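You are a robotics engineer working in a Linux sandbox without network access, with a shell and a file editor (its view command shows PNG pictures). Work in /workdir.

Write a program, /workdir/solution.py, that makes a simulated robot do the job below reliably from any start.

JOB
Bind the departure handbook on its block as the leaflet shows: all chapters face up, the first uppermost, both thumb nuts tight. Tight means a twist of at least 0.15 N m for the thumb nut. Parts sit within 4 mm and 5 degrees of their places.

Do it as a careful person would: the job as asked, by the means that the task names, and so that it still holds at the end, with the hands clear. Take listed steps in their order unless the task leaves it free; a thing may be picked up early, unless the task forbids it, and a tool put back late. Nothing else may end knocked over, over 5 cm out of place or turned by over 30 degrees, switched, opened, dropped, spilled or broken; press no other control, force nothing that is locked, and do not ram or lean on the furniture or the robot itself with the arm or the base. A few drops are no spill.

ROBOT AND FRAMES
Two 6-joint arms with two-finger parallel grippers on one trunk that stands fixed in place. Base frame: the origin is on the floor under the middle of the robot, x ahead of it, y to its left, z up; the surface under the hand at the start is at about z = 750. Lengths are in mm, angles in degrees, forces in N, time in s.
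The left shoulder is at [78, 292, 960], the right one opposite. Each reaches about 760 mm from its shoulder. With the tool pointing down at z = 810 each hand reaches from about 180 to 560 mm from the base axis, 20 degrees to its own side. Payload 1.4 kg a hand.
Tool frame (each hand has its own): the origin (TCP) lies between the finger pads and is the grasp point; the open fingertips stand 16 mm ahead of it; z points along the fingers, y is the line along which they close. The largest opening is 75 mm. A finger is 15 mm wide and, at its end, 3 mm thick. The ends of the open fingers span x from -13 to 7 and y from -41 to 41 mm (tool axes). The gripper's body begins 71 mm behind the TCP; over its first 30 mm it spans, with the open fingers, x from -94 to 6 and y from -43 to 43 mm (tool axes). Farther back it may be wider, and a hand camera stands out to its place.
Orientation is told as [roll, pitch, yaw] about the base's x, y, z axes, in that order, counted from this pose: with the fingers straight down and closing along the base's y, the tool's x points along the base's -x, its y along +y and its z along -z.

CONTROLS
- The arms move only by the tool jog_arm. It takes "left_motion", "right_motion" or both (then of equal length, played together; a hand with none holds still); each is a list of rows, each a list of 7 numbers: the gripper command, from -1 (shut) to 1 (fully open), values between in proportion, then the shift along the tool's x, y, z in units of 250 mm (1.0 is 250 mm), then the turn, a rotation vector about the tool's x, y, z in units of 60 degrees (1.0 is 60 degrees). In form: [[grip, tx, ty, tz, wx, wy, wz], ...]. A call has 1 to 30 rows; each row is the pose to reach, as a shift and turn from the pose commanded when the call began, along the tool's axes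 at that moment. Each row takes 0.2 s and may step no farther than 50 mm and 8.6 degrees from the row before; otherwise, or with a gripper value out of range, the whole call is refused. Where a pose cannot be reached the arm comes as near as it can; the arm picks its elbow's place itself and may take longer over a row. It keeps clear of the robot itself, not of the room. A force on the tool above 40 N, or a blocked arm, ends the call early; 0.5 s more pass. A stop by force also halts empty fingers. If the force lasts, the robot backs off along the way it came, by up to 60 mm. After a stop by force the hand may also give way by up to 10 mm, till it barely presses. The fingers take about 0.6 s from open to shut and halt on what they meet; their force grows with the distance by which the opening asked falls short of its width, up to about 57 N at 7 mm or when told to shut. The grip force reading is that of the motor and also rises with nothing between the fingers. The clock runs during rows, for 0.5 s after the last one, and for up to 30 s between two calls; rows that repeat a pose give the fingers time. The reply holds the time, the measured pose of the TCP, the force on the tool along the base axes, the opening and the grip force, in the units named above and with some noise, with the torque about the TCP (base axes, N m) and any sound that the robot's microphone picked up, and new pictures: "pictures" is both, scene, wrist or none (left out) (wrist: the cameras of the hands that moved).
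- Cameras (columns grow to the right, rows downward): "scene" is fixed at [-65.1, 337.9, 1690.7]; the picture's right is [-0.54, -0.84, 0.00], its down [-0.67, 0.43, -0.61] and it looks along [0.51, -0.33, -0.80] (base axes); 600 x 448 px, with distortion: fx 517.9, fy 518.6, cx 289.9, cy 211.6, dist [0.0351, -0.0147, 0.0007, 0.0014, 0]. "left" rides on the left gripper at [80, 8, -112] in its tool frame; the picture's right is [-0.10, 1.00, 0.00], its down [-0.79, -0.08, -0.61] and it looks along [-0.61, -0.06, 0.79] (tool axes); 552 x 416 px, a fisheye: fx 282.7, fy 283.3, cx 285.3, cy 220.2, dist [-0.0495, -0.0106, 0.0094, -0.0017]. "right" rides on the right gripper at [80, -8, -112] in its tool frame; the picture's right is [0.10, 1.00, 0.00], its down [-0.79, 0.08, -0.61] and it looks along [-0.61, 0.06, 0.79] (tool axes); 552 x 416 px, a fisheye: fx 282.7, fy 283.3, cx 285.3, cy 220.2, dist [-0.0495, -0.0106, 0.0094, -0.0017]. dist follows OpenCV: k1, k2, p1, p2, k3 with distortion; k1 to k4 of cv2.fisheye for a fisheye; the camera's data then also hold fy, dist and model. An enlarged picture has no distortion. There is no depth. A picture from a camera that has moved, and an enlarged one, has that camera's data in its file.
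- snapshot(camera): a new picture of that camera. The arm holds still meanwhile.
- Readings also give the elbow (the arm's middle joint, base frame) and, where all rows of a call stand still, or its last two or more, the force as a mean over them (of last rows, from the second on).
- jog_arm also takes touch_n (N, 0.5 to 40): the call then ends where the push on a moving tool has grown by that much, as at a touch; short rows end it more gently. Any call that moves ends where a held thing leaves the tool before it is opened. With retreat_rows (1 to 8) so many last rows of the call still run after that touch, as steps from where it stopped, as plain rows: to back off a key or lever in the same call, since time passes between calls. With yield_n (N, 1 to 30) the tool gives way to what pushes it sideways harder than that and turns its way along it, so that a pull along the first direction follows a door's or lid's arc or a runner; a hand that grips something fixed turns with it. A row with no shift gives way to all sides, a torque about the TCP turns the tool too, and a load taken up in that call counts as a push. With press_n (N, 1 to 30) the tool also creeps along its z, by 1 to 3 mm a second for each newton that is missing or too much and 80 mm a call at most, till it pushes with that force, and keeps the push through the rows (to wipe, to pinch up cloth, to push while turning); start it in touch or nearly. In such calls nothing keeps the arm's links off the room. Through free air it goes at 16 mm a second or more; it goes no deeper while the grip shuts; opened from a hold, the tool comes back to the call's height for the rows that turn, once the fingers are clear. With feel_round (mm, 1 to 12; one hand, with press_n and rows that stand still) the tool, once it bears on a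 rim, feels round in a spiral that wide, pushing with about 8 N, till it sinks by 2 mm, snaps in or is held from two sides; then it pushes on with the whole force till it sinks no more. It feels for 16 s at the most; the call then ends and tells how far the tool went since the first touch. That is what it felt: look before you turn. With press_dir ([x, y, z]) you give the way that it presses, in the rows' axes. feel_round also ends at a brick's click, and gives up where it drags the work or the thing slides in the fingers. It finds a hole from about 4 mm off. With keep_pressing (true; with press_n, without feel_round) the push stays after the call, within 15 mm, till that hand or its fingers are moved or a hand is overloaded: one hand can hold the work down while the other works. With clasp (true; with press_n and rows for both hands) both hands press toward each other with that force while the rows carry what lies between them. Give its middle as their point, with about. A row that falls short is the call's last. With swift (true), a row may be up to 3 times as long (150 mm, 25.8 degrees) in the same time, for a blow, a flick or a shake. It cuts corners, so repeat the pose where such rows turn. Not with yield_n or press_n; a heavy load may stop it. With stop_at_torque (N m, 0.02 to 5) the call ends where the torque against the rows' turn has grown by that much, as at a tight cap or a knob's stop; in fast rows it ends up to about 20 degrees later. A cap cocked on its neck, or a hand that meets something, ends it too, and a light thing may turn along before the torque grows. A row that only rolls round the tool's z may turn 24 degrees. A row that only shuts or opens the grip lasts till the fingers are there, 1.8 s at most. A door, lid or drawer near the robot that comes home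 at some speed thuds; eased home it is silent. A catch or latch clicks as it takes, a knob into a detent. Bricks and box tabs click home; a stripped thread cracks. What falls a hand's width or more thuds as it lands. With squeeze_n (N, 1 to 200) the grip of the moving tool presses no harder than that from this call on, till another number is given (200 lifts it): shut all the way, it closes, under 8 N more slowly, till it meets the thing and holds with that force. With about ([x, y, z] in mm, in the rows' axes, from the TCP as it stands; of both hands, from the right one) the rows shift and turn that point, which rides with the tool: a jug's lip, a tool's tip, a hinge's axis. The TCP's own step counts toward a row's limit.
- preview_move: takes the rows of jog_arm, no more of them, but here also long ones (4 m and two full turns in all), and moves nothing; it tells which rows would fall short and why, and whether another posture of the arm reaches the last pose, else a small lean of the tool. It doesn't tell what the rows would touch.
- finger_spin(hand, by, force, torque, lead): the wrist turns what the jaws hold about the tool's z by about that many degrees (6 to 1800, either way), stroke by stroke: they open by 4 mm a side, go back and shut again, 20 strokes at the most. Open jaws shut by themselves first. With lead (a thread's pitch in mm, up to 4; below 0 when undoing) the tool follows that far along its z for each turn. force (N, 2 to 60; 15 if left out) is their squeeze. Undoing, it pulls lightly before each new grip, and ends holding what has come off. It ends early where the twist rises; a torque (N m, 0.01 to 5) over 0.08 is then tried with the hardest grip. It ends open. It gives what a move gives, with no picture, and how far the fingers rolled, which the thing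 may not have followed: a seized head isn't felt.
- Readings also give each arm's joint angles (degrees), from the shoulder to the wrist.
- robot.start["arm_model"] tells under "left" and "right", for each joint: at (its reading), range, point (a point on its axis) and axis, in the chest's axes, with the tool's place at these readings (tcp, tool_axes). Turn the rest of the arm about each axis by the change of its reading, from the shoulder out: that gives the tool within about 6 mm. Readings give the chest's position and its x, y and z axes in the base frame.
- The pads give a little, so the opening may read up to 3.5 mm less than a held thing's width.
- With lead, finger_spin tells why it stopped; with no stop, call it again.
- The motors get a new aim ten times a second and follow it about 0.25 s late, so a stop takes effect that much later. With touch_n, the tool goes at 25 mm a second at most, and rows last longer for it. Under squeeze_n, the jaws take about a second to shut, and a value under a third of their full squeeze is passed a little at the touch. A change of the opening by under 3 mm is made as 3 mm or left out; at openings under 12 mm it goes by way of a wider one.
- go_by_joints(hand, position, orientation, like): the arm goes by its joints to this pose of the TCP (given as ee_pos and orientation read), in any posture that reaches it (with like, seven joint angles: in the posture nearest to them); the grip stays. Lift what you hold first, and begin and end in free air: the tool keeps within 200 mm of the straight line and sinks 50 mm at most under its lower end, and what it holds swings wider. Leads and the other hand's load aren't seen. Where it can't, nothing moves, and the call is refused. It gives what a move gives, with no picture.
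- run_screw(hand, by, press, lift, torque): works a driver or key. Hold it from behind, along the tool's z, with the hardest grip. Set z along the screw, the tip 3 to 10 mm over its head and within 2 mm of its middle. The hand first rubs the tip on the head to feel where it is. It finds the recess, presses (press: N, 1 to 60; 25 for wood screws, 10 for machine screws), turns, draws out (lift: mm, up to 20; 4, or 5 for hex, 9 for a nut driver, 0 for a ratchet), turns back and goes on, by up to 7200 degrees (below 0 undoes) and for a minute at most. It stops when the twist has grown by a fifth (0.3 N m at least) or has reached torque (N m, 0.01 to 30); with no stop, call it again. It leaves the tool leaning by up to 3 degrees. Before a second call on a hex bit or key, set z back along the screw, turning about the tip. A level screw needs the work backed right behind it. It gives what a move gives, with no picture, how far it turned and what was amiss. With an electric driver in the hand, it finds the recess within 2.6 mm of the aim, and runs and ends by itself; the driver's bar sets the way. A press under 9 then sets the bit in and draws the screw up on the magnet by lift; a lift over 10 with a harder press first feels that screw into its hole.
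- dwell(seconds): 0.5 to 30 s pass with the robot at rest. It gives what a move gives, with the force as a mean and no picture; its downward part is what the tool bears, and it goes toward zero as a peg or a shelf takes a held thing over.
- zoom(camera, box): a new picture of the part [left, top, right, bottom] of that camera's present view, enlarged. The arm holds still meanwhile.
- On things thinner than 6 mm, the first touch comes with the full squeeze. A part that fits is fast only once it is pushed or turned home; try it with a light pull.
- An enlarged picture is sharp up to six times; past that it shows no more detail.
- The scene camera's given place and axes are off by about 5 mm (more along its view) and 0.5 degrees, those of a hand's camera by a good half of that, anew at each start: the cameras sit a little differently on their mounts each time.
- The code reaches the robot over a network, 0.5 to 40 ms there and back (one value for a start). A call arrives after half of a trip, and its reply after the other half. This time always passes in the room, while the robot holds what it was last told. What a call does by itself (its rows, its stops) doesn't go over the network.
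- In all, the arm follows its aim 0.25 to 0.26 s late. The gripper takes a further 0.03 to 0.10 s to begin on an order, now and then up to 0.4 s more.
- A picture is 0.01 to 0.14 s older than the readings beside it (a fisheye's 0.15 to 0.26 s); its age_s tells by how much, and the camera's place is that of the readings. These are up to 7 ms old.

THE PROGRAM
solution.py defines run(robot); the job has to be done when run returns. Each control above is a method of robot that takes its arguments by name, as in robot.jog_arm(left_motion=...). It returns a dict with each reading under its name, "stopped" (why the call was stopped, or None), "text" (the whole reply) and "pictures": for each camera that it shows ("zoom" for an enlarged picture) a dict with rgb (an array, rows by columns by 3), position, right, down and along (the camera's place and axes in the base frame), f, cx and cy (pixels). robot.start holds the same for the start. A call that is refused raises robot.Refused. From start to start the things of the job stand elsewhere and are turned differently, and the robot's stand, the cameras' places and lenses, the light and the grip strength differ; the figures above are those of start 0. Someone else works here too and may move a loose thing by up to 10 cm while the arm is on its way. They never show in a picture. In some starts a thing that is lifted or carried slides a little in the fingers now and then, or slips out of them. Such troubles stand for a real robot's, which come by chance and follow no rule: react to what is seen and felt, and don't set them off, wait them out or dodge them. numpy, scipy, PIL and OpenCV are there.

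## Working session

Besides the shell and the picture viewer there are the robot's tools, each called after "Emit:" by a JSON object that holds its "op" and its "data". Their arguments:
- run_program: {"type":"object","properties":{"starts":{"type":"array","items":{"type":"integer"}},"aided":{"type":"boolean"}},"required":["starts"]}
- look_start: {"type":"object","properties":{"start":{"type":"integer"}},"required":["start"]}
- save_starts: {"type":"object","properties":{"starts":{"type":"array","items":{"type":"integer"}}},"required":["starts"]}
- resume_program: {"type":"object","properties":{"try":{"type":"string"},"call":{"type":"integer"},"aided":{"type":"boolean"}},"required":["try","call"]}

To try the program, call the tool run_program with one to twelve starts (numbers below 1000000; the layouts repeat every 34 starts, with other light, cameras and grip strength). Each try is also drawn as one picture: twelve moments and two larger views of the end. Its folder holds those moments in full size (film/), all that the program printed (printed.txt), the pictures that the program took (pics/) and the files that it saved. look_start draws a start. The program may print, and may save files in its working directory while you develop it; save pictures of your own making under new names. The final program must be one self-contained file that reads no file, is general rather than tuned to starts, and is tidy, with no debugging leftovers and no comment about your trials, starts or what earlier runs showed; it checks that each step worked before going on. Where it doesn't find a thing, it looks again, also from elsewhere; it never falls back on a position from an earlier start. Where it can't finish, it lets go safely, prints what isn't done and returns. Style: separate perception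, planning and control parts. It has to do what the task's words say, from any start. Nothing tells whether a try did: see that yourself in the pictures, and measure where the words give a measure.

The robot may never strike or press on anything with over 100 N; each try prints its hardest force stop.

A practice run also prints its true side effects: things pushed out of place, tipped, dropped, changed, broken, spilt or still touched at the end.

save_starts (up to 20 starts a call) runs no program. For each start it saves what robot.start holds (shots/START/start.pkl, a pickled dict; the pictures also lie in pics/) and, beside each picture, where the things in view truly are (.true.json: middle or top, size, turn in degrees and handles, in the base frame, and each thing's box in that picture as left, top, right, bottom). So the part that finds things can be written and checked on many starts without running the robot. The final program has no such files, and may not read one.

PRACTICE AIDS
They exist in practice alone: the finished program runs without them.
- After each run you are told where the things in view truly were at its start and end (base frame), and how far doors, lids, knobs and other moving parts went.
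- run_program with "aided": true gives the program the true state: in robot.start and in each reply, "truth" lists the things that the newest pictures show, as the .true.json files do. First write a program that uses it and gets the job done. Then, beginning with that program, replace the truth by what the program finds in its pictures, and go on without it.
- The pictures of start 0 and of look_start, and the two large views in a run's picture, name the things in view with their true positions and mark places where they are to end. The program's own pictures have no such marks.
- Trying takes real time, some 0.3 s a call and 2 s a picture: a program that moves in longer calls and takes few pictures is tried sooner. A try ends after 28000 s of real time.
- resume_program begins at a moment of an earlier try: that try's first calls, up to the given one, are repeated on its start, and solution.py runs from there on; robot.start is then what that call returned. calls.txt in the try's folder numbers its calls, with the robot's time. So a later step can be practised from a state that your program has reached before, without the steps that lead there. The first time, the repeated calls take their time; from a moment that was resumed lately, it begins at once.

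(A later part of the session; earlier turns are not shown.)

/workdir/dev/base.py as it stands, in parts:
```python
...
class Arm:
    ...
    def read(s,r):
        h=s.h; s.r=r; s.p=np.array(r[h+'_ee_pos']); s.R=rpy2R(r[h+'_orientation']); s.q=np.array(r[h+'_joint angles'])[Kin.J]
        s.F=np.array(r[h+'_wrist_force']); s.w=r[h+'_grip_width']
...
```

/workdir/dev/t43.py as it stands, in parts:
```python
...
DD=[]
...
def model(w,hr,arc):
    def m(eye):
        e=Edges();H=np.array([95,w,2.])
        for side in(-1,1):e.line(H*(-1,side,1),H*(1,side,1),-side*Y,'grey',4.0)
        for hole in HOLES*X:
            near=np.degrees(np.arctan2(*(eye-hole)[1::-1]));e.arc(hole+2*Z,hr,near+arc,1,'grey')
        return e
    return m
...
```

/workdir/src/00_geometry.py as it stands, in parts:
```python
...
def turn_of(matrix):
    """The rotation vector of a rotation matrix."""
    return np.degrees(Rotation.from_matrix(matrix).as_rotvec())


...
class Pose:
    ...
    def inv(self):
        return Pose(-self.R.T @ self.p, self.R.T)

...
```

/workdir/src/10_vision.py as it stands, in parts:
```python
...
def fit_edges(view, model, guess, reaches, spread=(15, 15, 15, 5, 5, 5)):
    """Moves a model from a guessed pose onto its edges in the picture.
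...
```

```bash
cd /workdir && cat src/34_stack.py src/40_job.py
```

```text
class Guide:
    """Steers a held thing by the other hand's camera, to which the readings are tied by a bias."""

    def __init__(self, arm):
        self.arm, self.grasp = arm, Pose()
        self.shift, self.rotation, self.tied = np.zeros(3), np.zeros(3), False

    def tool_for(self, thing):
        tool = thing @ self.grasp
        return Pose(tool.p + self.shift, self.arm.slant @ turn(*self.rotation) @ tool.R)

    def expected(self):
        reading = self.arm.reading
        return Pose(reading.p - self.shift, turn(*-self.rotation) @ reading.R) @ self.grasp.inv

    def saw(self, thing):
        """Learns from where the thing is seen; a big surprise means that it slid in the fingers."""
        surprise = thing.inv @ self.expected()
        if self.tied and (np.hypot(*surprise.p[:2]) > 25 or abs(surprise.yaw) > 8):
            self.grasp = Pose(surprise.p * (1, 1, 0), turn(0, 0, surprise.yaw)) @ self.grasp
        self.shift, self.rotation = (thing @ self.grasp).way_to(self.arm.reading)
        self.tied = True


def locate(eye, lookouts, find, name):
    """Looks for a thing that stands level, from one place after another.

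    find(view) gives its pose, how well that is borne out, and whatever else is to be returned.
    """
    eye.arm.opening = Arm.WIDEST
    for target, height, pitch in lookouts:
        eye.arm.move(plan_view(eye, target, height * Z, turn(0, -pitch, 0) @ TOOL_DOWN))
        tag("locate") #DBG
        pose, support, *more = find(eye.look() if eye.calibrated else eye.calibrate())
        dbg(name, ps(pose), support) #DBG
        if support > 0.55:
            return eye.arm.level(pose), *more
    raise Trouble(f"the {name} is not found")


class Stacker:
    """Threads the sheets onto the posts: the right hand carries, the left hand's camera guides."""

    BOOK_LOOKOUTS = [((x, y, 800), 300, 5)
                     for x, y in ((300, 270), (330, 120), (380, 340), (240, 190))]
    SORTER_LOOKOUTS = [((x, y, 900), 220, 10) for x, y in ((270, -250), (300, -130), (300, -400))]
    AIMS = np.c_[[(0.3, 0.0), (0.3, 0.6), (-0.4, 0.0), (1.0, 0.0), (0.3, -0.7)], np.zeros(5)]

    def __init__(self, watcher, eye):
        self.watcher, self.eye, self.arm = watcher, eye, eye.arm
        self.guide = Guide(self.arm)
        self.book = self.sorter = None
        self.stances = {}     # how the waiting sheets stand in the sorter
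        self.tops = [None]    # the sheets that may lie uppermost on the book

    def survey(self):
        for arm in (self.watcher.arm, self.arm):
            if arm.pose.p[2] < 990:
                arm.move(Pose([*arm.pose.p[:2], 1000], turn(0, -10, 0) @ TOOL_DOWN))
        self.find_sorter(SHEETS)
        self.watch_book()

    def find_sorter(self, sheets):
        find = partial(find_sorter, sheets=sheets, near=(460, -250))
        self.sorter, self.stances = locate(self.eye, self.SORTER_LOOKOUTS, find, "sorter")
        dbg("slots", [int(pose.p[1]) for pose in self.stances.values()]) #DBG

    def watch_book(self):
        """Finds the book and brings the left hand's camera over its posts."""
        eye, arm = self.watcher, self.watcher.arm
        find = partial(find_book, tops=self.tops, near=(460, 170))
        book = locate(eye, self.BOOK_LOOKOUTS, find, "book")[0]
        arm.move(plan_station(eye, book))
        arm.relax()
        tag("station") #DBG
        book, support = find_book(eye.look(), self.tops, book.p, (40, 40))
        dbg("book", ps(book), support) #DBG
        if support < 0.5:
            raise Trouble("the book is not where it was seen")
        self.book = arm.level(book)

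    def sees_posts(self):
        if not self.book:
            return False
        tag("posts") #DBG
        book, score = find_posts(self.watcher.close_up(self.book @ TIPS, 16), self.book)
        note(book=book) #DBG
        dbg("posts", ps(self.book.inv @ book), score) #DBG
        if score > 0.55:
            self.book = book
        return score > 0.55

    def see_standing(self, sheet):
        """Measures the sorter anew. Returns how the waiting sheets stand in it."""
        stances = self.stances
        for aside in (-8, -70, 50):
            lookout = plan_slot_view(self.eye, self.sorter, stances[sheet], aside)
            self.arm.move(lookout, step=35, swing=7)
            tag("rlook") #DBG
            view = self.eye.look()
            sorter, support = fit_edges(view, sorter_model(stances), self.sorter, (16, 10, 6, 3),
                                        (8, 8, 5, 1, 1.5, 2))
            sorter = sorter if support > 0.5 else self.sorter
            stance, own_support = find_stance(view, sheet, sorter, stances)
            note(S=sorter, k=SHEETS.index(sheet), stance=stance) #DBG
            dbg("sorter", ps(sorter), support, ps(stances[sheet].inv @ stance), own_support) #DBG
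            if own_support > 0.45:
                self.sorter = self.arm.level(sorter)
                return {**stances, sheet: stance}
        self.sorter = None
        raise Trouble(f"the {sheet.name} is not seen in the sorter")

    def take_sheet(self, sheet):
        arm, waiting = self.arm, SHEETS[SHEETS.index(sheet):]
        if not self.sorter:
            self.find_sorter(waiting)
        self.stances = {other: self.stances[other] for other in waiting}
        grasp = plan_sheet_grasp(arm, sheet, self.book, self.sorter, self.stances)
        self.guide.grasp = grasp
        arm.opening = 20
        stances = self.see_standing(sheet)
        above = self.sorter @ stances[sheet] @ grasp.shifted(-52 * Y)
        arm.move(above)
        arm.settle(above, tries=2)
        tag("rpre") #DBG
        sorter, support = fit_edges(self.eye.look(), sorter_model(stances), self.sorter,
                                    (16, 10, 6, 3), (3, 4, 3, 0.5, 0.7, 1))
        note(S=sorter, k=SHEETS.index(sheet), stance=stances[sheet]) #DBG
        dbg("rpre", ps(self.sorter.inv @ sorter), support) #DBG
        if support < 0.3:
            raise Trouble(f"the {sheet.name} is not where it was seen")
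        hold = sorter @ stances[sheet] @ grasp
        arm.move(hold, step=12)
        arm.trim(hold, np.zeros(3), (3, 1.5, 3, 1, 1.5, 1), 3)
        arm.set_opening(0)
        dbg("shut", arm.width, arm.force) #DBG
        if not 1.5 < arm.width < 5:
            arm.set_opening(20)
            raise Trouble(f"the fingers missed the {sheet.name}")
        arm.load = (SHEET_WEIGHT, grasp.inv.p)
        arm.move((sorter @ self.stances[sheet] @ grasp).shifted(180 * Z), step=16)

    def see_held(self, sheet):
        """The middle between the held sheet's holes, on its lower face, relative to the tips."""
        seen, support = find_face(self.watcher.look(), sheet, self.guide.expected())
        note(S=seen, k=SHEETS.index(sheet), book=self.book, q=self.arm.q, grasp=self.guide.grasp) #DBG
        if support < 0.6:
            raise Trouble(f"the {sheet.name} is not seen in the hand")
        self.guide.saw(seen)
        holes = (self.book.inv @ seen @ Pose([0, 62, -sheet.thickness / 2])).shifted(-TIPS.mean(0))
        dbg(TAG[0], self.arm.reply["time_s"], ps(holes), support, "bias", self.guide.shift.round(1), self.guide.rotation.round(1)) #DBG
        return holes

    def tool_over_posts(self, sheet, height, shift=(0, 0, 0)):
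        """The tool's pose for a sheet over the posts, steep enough to leave the wrist room."""
        for pitch in np.arange(8, 16, 0.5):
            pose = sheet_over_posts(self.book, sheet, height, pitch)
            tool = self.guide.tool_for(pose.shifted(shift))
            if (self.arm.solve(tool, SIDEWAYS)[0] - self.arm.chain.low)[WRIST] > 5.5:
                break
        return tool

    def carry_to_posts(self, sheet):
        stages = ((150, -130), (90, -45), (38 if self.guide.tied else 55, -24))
        way = [self.tool_over_posts(sheet, height, y * Y) for height, y in stages]
        self.arm.move(*way, step=15, swing=4)
        tag("hover") #DBG
        self.see_held(sheet)
        if not self.sees_posts():
            raise Trouble("the posts are not where they were seen")

    def dip(self, sheet, change):
        """Dips an aligned sheet, and eases it on if it binds. Returns its height over the tips."""
        arm = self.arm
        arm.follow(np.linspace(arm.q, arm.q - change, 8)[1:], learn=False)
        tag("down") #DBG
        height = self.see_held(sheet).p[2]
        if -3 <= height < -1.2:
            arm.move(self.tool_over_posts(sheet, -10), step=4, learn=False)
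            tag("ease") #DBG
            height = self.see_held(sheet).p[2]
        return height

    def thread(self, sheet):
        """Aligns the holes over the tips and dips the sheet by the wrist till it sinks on."""
        arm, point = self.arm, self.guide.grasp.inv @ HOLES.mean(0)
        rate = arm.jacobian(point)[:3, WRIST]
        slope, wrist = rate / rate[2] * (1, 1, 0), np.eye(6)[WRIST] / rate[2]
        aims = itertools.cycle(self.AIMS)
        aim = next(aims)
        arm.move(self.tool_over_posts(sheet, 18), self.tool_over_posts(sheet, 6, aim + 7.5 * slope),
                 step=6, swing=2)
        for attempt in range(24):
            tag("align") #DBG
            holes = self.see_held(sheet)
            landing = holes @ (HOLES * X) - HOLES * X - (holes.p[2] + 1.5) * slope - aim
            miss = np.linalg.norm(landing[:, :2], axis=1).max()
            dbg('   miss', landing[:, :2].ravel().round(1)) #DBG
            goal = self.tool_over_posts(sheet, 5, aim + 6.5 * slope)
            if miss > 10:
                arm.move(goal.shifted(3 * Z), step=5, swing=2)
            elif not 1.5 - 0.2 * attempt < holes.p[2] < 10 or miss > 1.0 + 0.03 * attempt:
                arm.trim(goal, point, (0.45, 0.45, 2, 2, 1.2, 0.5), 1)
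            else:
                height = self.dip(sheet, (holes.p[2] + 13) * wrist)
                if height < -3:
                    return height
                arm.nudge((5 - height) * wrist)
                aim = next(aims)
        raise Trouble(f"the {sheet.name} does not go onto the posts")

    def release(self):
        arm = self.arm
        arm.set_opening(16)
        arm.move(*way_out(arm.pose, self.book), step=8, swing=3)
        arm.move(plan_rise(arm), step=35)

    def put_on(self, sheet):
        if not self.arm.holding:
            self.take_sheet(sheet)
        self.tops = [self.tops[0], sheet]
        self.carry_to_posts(sheet)
        height = min(release_height(sheet), self.thread(sheet) - 1)
        self.arm.move(self.tool_over_posts(sheet, height), step=4, learn=False)
        self.release()

    def lies_in_place(self, sheet):
        tag("check") #DBG
        view = self.watcher.look()
        if self.sees_posts():
            place = self.book @ place_of(sheet)
            seen, support = fit_edges(view, face_model(sheet), place, (8, 5, 3, 3),
                                      (4, 4, 1.5, 0.5, 0.5, 2))
            dbg("lies", ps(place.inv @ seen), support) #DBG
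            if support > 0.55 and seen.sits_at(place):
                self.tops = [sheet]
        return self.tops == [sheet]

    def recover(self):
        """Lifts the right hand clear and makes sure of the book's place."""
        if not self.arm.holding:
            self.arm.set_opening(20)
        self.arm.move(plan_rise(self.arm), step=12)
        self.watcher.look()
        if self.book and not self.sees_posts():
            self.watch_book()

    def finish(self):
        """Parks the right hand; a sheet that it still holds is laid on the book first."""
        if self.arm.holding:
            self.arm.move(*(self.tool_over_posts(FRONT, z, -20 * Y) for z in (30, -8)), step=8)
            self.release()
        self.arm.opening = Arm.WIDEST
        self.arm.move(plan_rise(self.arm), plan_rest(self.arm), step=35, swing=7)


# ======================================================================================
# The job
# ======================================================================================

TRIES = 5
Step = collections.namedtuple("Step", "name worker act check", defaults=[None])


def plan_job(stacker, clamper):
    def hand_over():
        stacker.finish()
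        clamper.cover = stacker.book @ place_of(FRONT)

    steps = [Step("find the sorter and the book", stacker, stacker.survey, stacker.sees_posts)]
    steps += [Step(f"put on the {sheet.name}", stacker, partial(stacker.put_on, sheet),
                   partial(stacker.lies_in_place, sheet)) for sheet in SHEETS]
    steps += [Step("take the right hand away", stacker, hand_over),
              Step("put on the clamping strip", clamper, clamper.put_on_strip,
                   clamper.strip_lies_in_place)]
    steps += [Step(f"screw on the {name} thumb nut", clamper, partial(clamper.put_on_nut, post),
                   partial(clamper.nut_sits_tight, post))
              for post, name in enumerate(("near", "far"))]
    return steps + [Step("try both thumb nuts again", clamper, clamper.retighten)]


def carry_out(step):
    """Tries a step till its check passes. Returns whether it did."""
    dbg("=====", step.name, step.worker.arm.reply["time_s"], round(time.time() - T0)) #DBG
    for attempt in range(TRIES):
        try:
            if attempt:
                step.worker.recover()
                if step.check and step.check():
                    return True
            step.act()
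            if not step.check or step.check():
                return True
            raise Trouble("the result does not look right")
        except (Trouble, step.worker.arm.robot.Refused) as trouble:
            print(f"Could not {step.name} at try {attempt + 1}: {trouble}")
            dbg("TROUBLE", trouble) #DBG
    return False


def run(robot):
    left, right = (Camera(robot, Arm(robot, hand)) for hand in ("left", "right"))
    stacker, clamper = Stacker(left, right), Clamper(left)
    steps = plan_job(stacker, clamper)
    steps = HOOK(robot, stacker, clamper, steps) #DBG
    undone = [step.name for step in itertools.dropwhile(carry_out, steps)]
    for worker in (stacker, clamper):
        try:
            worker.finish()
        except Trouble as trouble:
            print(f"Could not park the {worker.arm.hand} hand: {trouble}")
    print("Not done: " + "; ".join(undone) if undone else "The handbook is bound.")
```

```bash
cd /workdir && cat src/38_clamp.py
```

```text
class Clamper:
    """Puts on the clamping strip and the thumb nuts, with one hand and by that hand's camera."""

    # Where to look for loose parts, from the book's middle, and where to aim, from a post.
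    LOOKOUTS = [(-50, 200), (40, 230), (-150, 200), (-50, 340), (-130, 40), (40, 60), (-90, -140)]
    AIMS = np.array([[0, 0, 0], [0, 0, 0], [-1.2, 0, 0], [1.2, 0, 0], [0, 1.2, 0], [0, -1.2, 0],
                     [1.7, 1.7, 0], [-1.7, -1.7, 0], [1.7, -1.7, 0], [-1.7, 1.7, 0]])
    SEATED, TIGHT = 0.12, 0.22    # N m; the second leaves a margin over the 0.15 asked for
    LIGHT_GRIP = 22.0             # N

    def __init__(self, eye):
        self.eye, self.arm = eye, eye.arm
        self.cover = self.board = self.overview = self.strip_grasp = None
        self.book_in_cover = place_of(FRONT).inv
        self.begun, self.tight = set(), set()
        self.frictions = [0.09]    # N m that the wrist reads when it turns freely

    @property
    def book(self):
        return self.cover @ self.book_in_cover

    def travel(self, goal):
        pace = dict(step=16, swing=4) if self.arm.holding else dict(step=35, swing=7)
        self.arm.move(*plan_travel(self.arm, goal), **pace)

    def see_cover(self, held=None):
        """Measures where the book is. A held part's box, in the tool's frame, hides some of it."""
        boxes = [(self.book @ STRIP_SEAT, -STRIP_HALF, STRIP_HALF)]
        if held:
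            boxes.append((self.arm.pose @ held[0], *held[1:]))
        cover, support = find_front(self.eye.look().behind(boxes), self.cover)
        note(S=cover) #DBG
        dbg(TAG[0], "cover", ps(cover), support) #DBG
        if support < 0.55:
            raise Trouble("the front cover is not seen")
        self.cover = cover

    def arrive(self, goal, held=None):
        """Goes to a pose over the book and takes the tool's true tilt from the cover."""
        over_book = self.book.inv @ goal.p
        self.travel(goal)
        tag("arrive") #DBG
        self.see_cover(held)
        self.cover = self.arm.level(self.cover)
        if np.linalg.norm(self.book @ over_book - goal.p) > 7:
            self.travel(Pose(self.book @ over_book, goal.R))
        self.see_cover(held)

    def search(self, find, name):
        """Looks over the table from one place after another, till find(view) gives a pose."""
        self.arm.opening = NUT_OPENING
        for x, y in self.LOOKOUTS:
            lookout = plan_view(self.eye, self.book @ (x, y, -55), 300 * Z, TOOL_DOWN)
            self.travel(self.arm.pose_at(lookout))
            tag("round") #DBG
            view = self.overview = self.eye.look()
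            board, support = find_board(view.behind(book_boxes(self.book)), self.book @ (0, 230, 0))
            dbg("board", ps(board), support) #DBG
            if support > 0.55:
                self.board = board
            found = find(view)
            if found:
                return found
        raise Trouble(f"no {name} is found")

    def grip(self, tool, widths, name, squeeze=200):
        arm = self.arm
        arm.move(leaning(arm, tool), step=8)
        arm.trim(tool, NUT_IN_HAND, (1.5, 1.5, 1.5, 0.9, 0.9, 2), 6)
        arm.set_opening(0, squeeze_n=squeeze)
        if arm.width > widths[1] - 2:
            dbg("STILL WIDE", arm.width, arm.reply[arm.hand + "_gripper_force"]) #DBG
            arm.set_opening(0)
        dbg("shut", arm.width, ps(tool.inv @ arm.pose)) #DBG
        if not widths[0] < arm.width < widths[1]:
            self.let_go()
            raise Trouble(f"the fingers missed the {name}")

    def let_go(self, opening=NUT_OPENING):
        self.arm.set_opening(opening)
        self.arm.move(leaning(self.arm, self.arm.pose.shifted(35 * Z)), step=10)

    def lower_onto(self, seat, measure, box, holes, press):
        """Lowers a held part onto the posts, pressing with some newtons.

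        measure() gives the pose of its lower face in the hand, and seat is that face's pose on the
        tips, in the book's frame. Its box and holes are given in that face's frame.
        """
        arm, tolerance = self.arm, (0.4, 0.4, 1.6, 1.2, 1.2, 0.5 if len(holes) > 1 else 4)
        for aim in self.AIMS @ seat.R.T:
            held = measure()
            rate = arm.jacobian(held.p)[:3, SHOULDER]
            slope, shoulder = rate / rate[2], np.eye(6)[SHOULDER]
            for attempt in range(8):
                tag("align") #DBG
                goal = (self.book @ seat).shifted(aim + 3.5 * slope) @ held.inv
                if np.linalg.norm(goal.p - arm.pose.p) > 7:
                    arm.move(leaning(arm, goal.shifted(2 * slope)), step=8)
                else:
                    arm.trim(goal, held.p, tolerance, 2)
                self.see_cover((held, *box))
                off = arm.pose @ held @ holes - self.book @ seat @ holes
                miss = np.linalg.norm(off - off[:, 2:] * slope - aim, axis=1).max()
                dbg("  off", off.ravel(), "miss", miss) #DBG
                if 0.8 < off[:, 2].min() < 8 and miss < 0.7 + 0.05 * attempt:
                    break
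            push = arm.lead_for(arm.q, -press * Z, held.p)[SHOULDER]
            dip = push - (off[:, 2].mean() + 9) / rate[2]
            arm.follow(np.linspace(arm.q, arm.q + dip * shoulder, 8)[1:], learn=False)
            tag("down") #DBG
            self.see_cover((held, *box))
            height = (arm.pose @ held.p - self.book @ seat.p)[2]
            dbg("DOWN", aim, arm.pose @ held.p - self.book @ seat.p, arm.force) #DBG
            if height < -3.5:
                return
            arm.nudge((4 - height) / rate[2] * shoulder)
        raise Trouble("it does not go onto the post")

    def recover(self):
        if not self.arm.holding:
            self.arm.set_opening(NUT_OPENING)
        self.travel(self.arm.pose.shifted(max(1.0, TRAVEL_LEVEL - self.arm.pose.p[2]) * Z))

    def finish(self):
        """Parks the hand; a part that it still holds is laid on the front cover first."""
        if self.arm.holding:
            self.travel(pointing_down(self.cover @ (0, 0, 21), 0))
            self.let_go()
        self.arm.opening = Arm.WIDEST
        self.arm.move(plan_rise(self.arm), plan_rest(self.arm), step=35, swing=7)

    # ---- the clamping strip ----

    def find_loose_strip(self, view):
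        if self.board:
            strip, support = find_strip_on_rails(view, self.board)
            dbg("strip", ps(strip), support) #DBG
            if support > 0.6:
                return strip
        return None

    def take_strip(self):
        strip = self.search(self.find_loose_strip, "clamping strip")
        grasp = self.strip_grasp = plan_strip_grasp(self.arm, strip)
        self.travel((strip @ grasp).shifted(35 * Z))
        tag("strip") #DBG
        strip, support = find_strip(self.eye.look(), strip)
        note(S=strip) #DBG
        dbg("strip", ps(strip), support) #DBG
        if support < 0.6:
            raise Trouble("the clamping strip is not where it was seen")
        self.arm.move((strip @ grasp).shifted(18 * Z), step=10)
        self.grip(strip @ grasp, (14, 20), "clamping strip")

    def see_held_strip(self):
        """The pose of the held strip's lower face in the tool's frame."""
        arm = self.arm
        strip, _ = find_strip(self.eye.last, arm.pose @ self.strip_grasp.inv)
        view = self.eye.close_up(strip @ (HOLES * X), 24)
        strip, support = fit_edges(view, strip_model, strip, (16, 10, 6, 3), (3, 2, 3, 0.5, 1.5, 2))
        note(S=strip) #DBG
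        dbg("held", ps(arm.pose.inv @ strip @ self.strip_grasp), support) #DBG
        if support < 0.6:
            raise Trouble("the clamping strip is not seen in the hand")
        return arm.pose.inv @ strip @ Pose(-STRIP_HALF * Z)

    def put_on_strip(self):
        if not self.arm.holding:
            self.take_strip()
        box = np.array([-STRIP_HALF - 1, STRIP_HALF + 1])
        held, seat = (self.strip_grasp.inv, *box), Pose(TIPS.mean(0))
        self.arrive((self.book @ seat @ self.strip_grasp).shifted((0, 62, 16)), held)
        book, score = find_posts(self.eye.close_up(self.book @ TIPS, 24), self.book, by_span=False)
        note(book=book) #DBG
        dbg("posts", ps(self.cover.inv @ book), score, turn_of(self.arm.slant)) #DBG
        if score < 0.55:
            raise Trouble("the posts are not seen")
        self.book_in_cover = self.cover.inv @ book
        self.arm.move((self.book @ seat @ self.strip_grasp).shifted(12 * Z), step=12)
        self.see_cover(held)
        self.lower_onto(seat, self.see_held_strip, box + STRIP_HALF * Z, HOLES * X, 0.5)
        self.let_go(34)

    def strip_lies_in_place(self):
        self.arrive(self.book @ STRIP_SEAT @ Pose(55 * Z, turn(0, -8, 0) @ TOOL_DOWN))
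        strip, support = find_strip(self.eye.last, self.book @ STRIP_SEAT)
        note(S=strip) #DBG
        dbg("strip lies", ps((self.book @ STRIP_SEAT).inv @ strip), support) #DBG
        return support > 0.5 and strip.sits_at(self.book @ STRIP_SEAT)

    # ---- the thumb nuts ----

    def find_loose_nut(self, view):
        """A nut on the table or the board or, seen from right over the book, on its cover."""
        table = Pose([*(view.pose.p[:2] + (50, 0)), TABLE + 11])
        planes = [(book_boxes(self.book), table, (170, 200), 0.55)]
        if np.hypot(*(view.pose.p - self.cover.p)[:2]) < 150:
            planes.append((post_boxes(self.book), self.cover @ Pose(11 * Z), (105, 74), 0.75))
        for boxes, plane, extent, enough in planes:
            for spot in spot_nuts(view.behind(boxes), plane, extent):
                nut, support = find_nut(self.eye.close_up(spot.p, 40).behind(boxes), spot, 4.0)
                note(S=nut) #DBG
                dbg("loose", nut.p, angle_between(nut.axis, Z), BORE[-1:], support) #DBG
                if support > enough:
                    return nut
        return None

    def obstacles(self):
        return book_boxes(self.book) + (board_boxes(self.board) if self.board else [])

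    def see_nut_again(self, nut):
        """Measures a loose nut from right above it."""
        for spot in spot_nuts(self.eye.look(), Pose(nut.p), (20, 20))[:1]:
            view = self.eye.close_up(spot.p, 70).behind(book_boxes(self.book))
            seen, support = find_nut(view, Pose(spot.p, nut.R), 3.0)
            self.sup = support #DBG
            if support > 0.55:
                return seen
        raise Trouble("the thumb nut is not where it was seen")

    def take_nut(self, nut):
        """Picks up a nut. Returns its pose in the hand."""
        arm = self.arm
        for _ in range(3):
            R, expected = plan_nut_grip(self.eye, nut, self.obstacles()), nut.axis
            self.travel(around_nut(nut, R).shifted(NUT_HOVER * Z))
            tag("nut") #DBG
            nut = self.see_nut_again(nut)
            note(S=nut) #DBG
            dbg("nut", nut.p, angle_between(nut.axis, Z), self.sup, "yaw", heading(arm.pose), "lean", tilt_of(arm.pose), "bore", BORE[-1:], max(HEAD)); HEAD.clear(); BORE.clear() #DBG
            if angle_between(nut.axis, expected) < 15:
                break
        tool = around_nut(nut, R)
        arm.move(leaning(arm, tool.shifted(18 * Z)), step=10)
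        self.grip(tool, NUT_WIDTHS, "thumb nut")
        return arm.pose.inv @ nut

    def see_held_nut(self):
        """The pose of the held nut's lower face in the tool's frame."""
        arm = self.arm
        guess = Pose(arm.pose @ NUT_IN_HAND)
        nut, support = find_nut(self.eye.close_up(guess.p, 56), guess, 3.0)
        held = arm.pose.inv @ (nut if support > 0.4 else guess @ Pose(R=turn(0, 30, 0)))
        note(S=nut) #DBG
        dbg("held", held.p, angle_between(held.axis, -Z), BORE[-1:], support) #DBG
        if angle_between(held.axis, -Z) > 7 or np.linalg.norm(held.p - NUT_IN_HAND) > 5:
            self.set_nut_down(held)
            raise Trouble("the thumb nut does not sit square in the fingers")
        return Pose(held @ (-NUT_HEIGHT / 2 * Z), TOOL_DOWN)

    def set_nut_down(self, held):
        """Lets the held nut settle on a free spot of the board."""
        free_side, around = patch((-70, 24), (70, 24), 10), patch((-30, -30), (30, 30), 3, 10)
        spots = self.board @ free_side if self.board else self.cover @ [1.5 * Z]
        taken = [self.overview.share(spot + around, "brass") for spot in spots]
        spot = spots[np.argmin(1000 * np.array(taken) + 0.02 * np.abs(spots[:, 0] - 400))]
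        tool = plan_set_down(self.arm, spot, held, self.obstacles() + [far_side(self.book)])
        tag("setdown") #DBG
        self.travel(tool.shifted(20 * Z))
        self.arm.move(leaning(self.arm, tool), step=6)
        dbg("setdown", spot, "yaw", heading(tool), "lean", tilt_of(tool), "tilt", angle_between((tool @ held).axis, Z), self.arm.force, self.arm.pose.p - tool.p, [(t["centre"], t["tilt"]) for t in truth(self.arm.reply, "nut")]) #DBG
        self.let_go()

    def fetch_nut(self):
        """Takes a nut, and sets it down to take it anew till it sits square in the fingers."""
        for _ in range(8):
            held = self.take_nut(self.search(self.find_loose_nut, "loose thumb nut"))
            if angle_between(held.axis, -Z) < 10 and tilt_of(self.arm.pose) < 2:
                return
            self.set_nut_down(held)
        raise Trouble("the thumb nut does not come to sit square in the fingers")

    def over_post(self, post, height):
        """The tool's pose at the start of a stroke, with the held nut's middle over a tip."""
        tip = self.book @ TIPS[post]
        yaw = wrist_range(self.arm, tip)[1] - 4
        return pointing_down(tip + height * Z, yaw) @ Pose(-NUT_IN_HAND)

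    def nut_height(self, post):
        """How far the nut on a post stands above its seat, or None where there is none."""
        self.arrive(self.over_post(post, 32))
        seat = self.book @ Pose(HOLES[post] + NUT_SEAT * Z)
        view = self.eye.close_up(seat.p, 60)
        nut, support = best_of(fit_edges(view, nut_model, seat @ Pose(z * Z), (24, 14, 8, 5),
                                         (0.7, 0.7, 4, 2, 2, 1)) for z in (0, 5, 10))
        note(S=nut) #DBG
        dbg("seated", ps(seat.inv @ nut), support) #DBG
        return (seat.inv @ nut).p[2] if support > 0.5 else None

    def set_nut_on(self, post):
        box, hover = ((-13, -13, -1), (13, 13, NUT_HEIGHT + 1)), self.over_post(post, 23)
        self.arrive(hover, (Pose(NUT_IN_HAND + NUT_HEIGHT / 2 * Z, TOOL_DOWN), *box))
        seat = Pose(TIPS[post], turn(0, 0, heading(hover) - self.book.yaw))
        self.lower_onto(seat, self.see_held_nut, box, np.zeros((1, 3)), 4.0)

    def put_on_nut(self, post):
        if post in self.begun and not self.arm.holding and self.nut_height(post) is not None:
            self.grip_on(post, self.LIGHT_GRIP)
        else:
            if not self.arm.holding:
                self.fetch_nut()
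            self.begun.add(post)
            self.set_nut_on(post)
        try:
            self.screw_down(post)
        finally:
            if self.arm.holding:
                self.let_go()
        self.tight.add(post)

    def grip_on(self, post, squeeze):
        self.grip(self.over_post(post, -2.5), NUT_WIDTHS, "thumb nut", squeeze)

    def screw_down(self, post):
        """Runs the gripped nut down stroke by stroke, and tightens it once it resists."""
        arm, turned = self.arm, 0.0
        arm.play([arm.aim], squeeze_n=self.LIGHT_GRIP)
        while turned < 11 * 360:
            stroke = plan_stroke(arm, self.book @ TIPS[post] + 8 * Z, 2 if turned < 180 else 10)
            try:
                arm.swing(stroke[1:], learn=False, stop_at_torque=self.SEATED)
                resists = False
            except Resisted:
                resists = True
            turned += max(stroke[0][ROLL] - arm.q[ROLL], 45)
            dbg("stroke", round(turned), resists, arm.width, arm.pose.p - self.book @ TIPS[post], tilt_of(arm.pose), arm.moment, round(time.time() - T0), [(t["centre"], t["yaw"], t["tilt"]) for t in truth(arm.reply, "nut") if t["centre"][2] > 800]) #DBG
            if turned > QUICK: return #DBG
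            arm.set_opening(NUT_OPENING)
            arm.swing(plan_back_stroke(arm, stroke))
            self.frictions.append(-arm.moment[2])
            tag("stroke") #DBG
            self.see_cover()
            if (resists or turned > 7 * 360) and self.tighten(post):
                return
            self.grip_on(post, self.LIGHT_GRIP)
        raise Trouble("the thumb nut does not get tight")

    def tighten(self, post):
        """Twists a seated nut on bit by bit with the hardest grip. Returns whether it got tight."""
        arm, twists = self.arm, [0.0]
        self.grip_on(post, 200)
        try:
            for q in plan_stroke(arm, arm.pose @ (NUT_IN_HAND * X), 10)[1:7]:
                arm.move(q, learn=False)
                arm.wait()
                twists.append(arm.moment[2] - np.mean(self.frictions))
                dbg("tighten", twists[-1], np.mean(self.frictions), arm.q[5], arm.width, (arm.aim - arm.aim_for(arm.q)).round(1), [(t["centre"], t["yaw"]) for t in truth(arm.reply, "nut") if t["centre"][2] > 800]) #DBG
                if twists[-1] > self.TIGHT + 0.05 or min(twists[-2:]) > self.TIGHT:
                    return True
                if twists[-1] < self.SEATED / 3:
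                    break
            return False
        finally:
            self.let_go()

    def retighten(self):
        """Tightening one nut presses the stack together and may ease the other."""
        if QUICK < 2000: return #DBG
        for post in range(len(TIPS)):
            self.arrive(self.over_post(post, 32))
            if not self.tighten(post):
                self.put_on_nut(post)

    def nut_sits_tight(self, post):
        height = self.nut_height(post) if post in self.tight else None
        if QUICK < 2000: return height is not None #DBG
        return height is not None and height < 3
```

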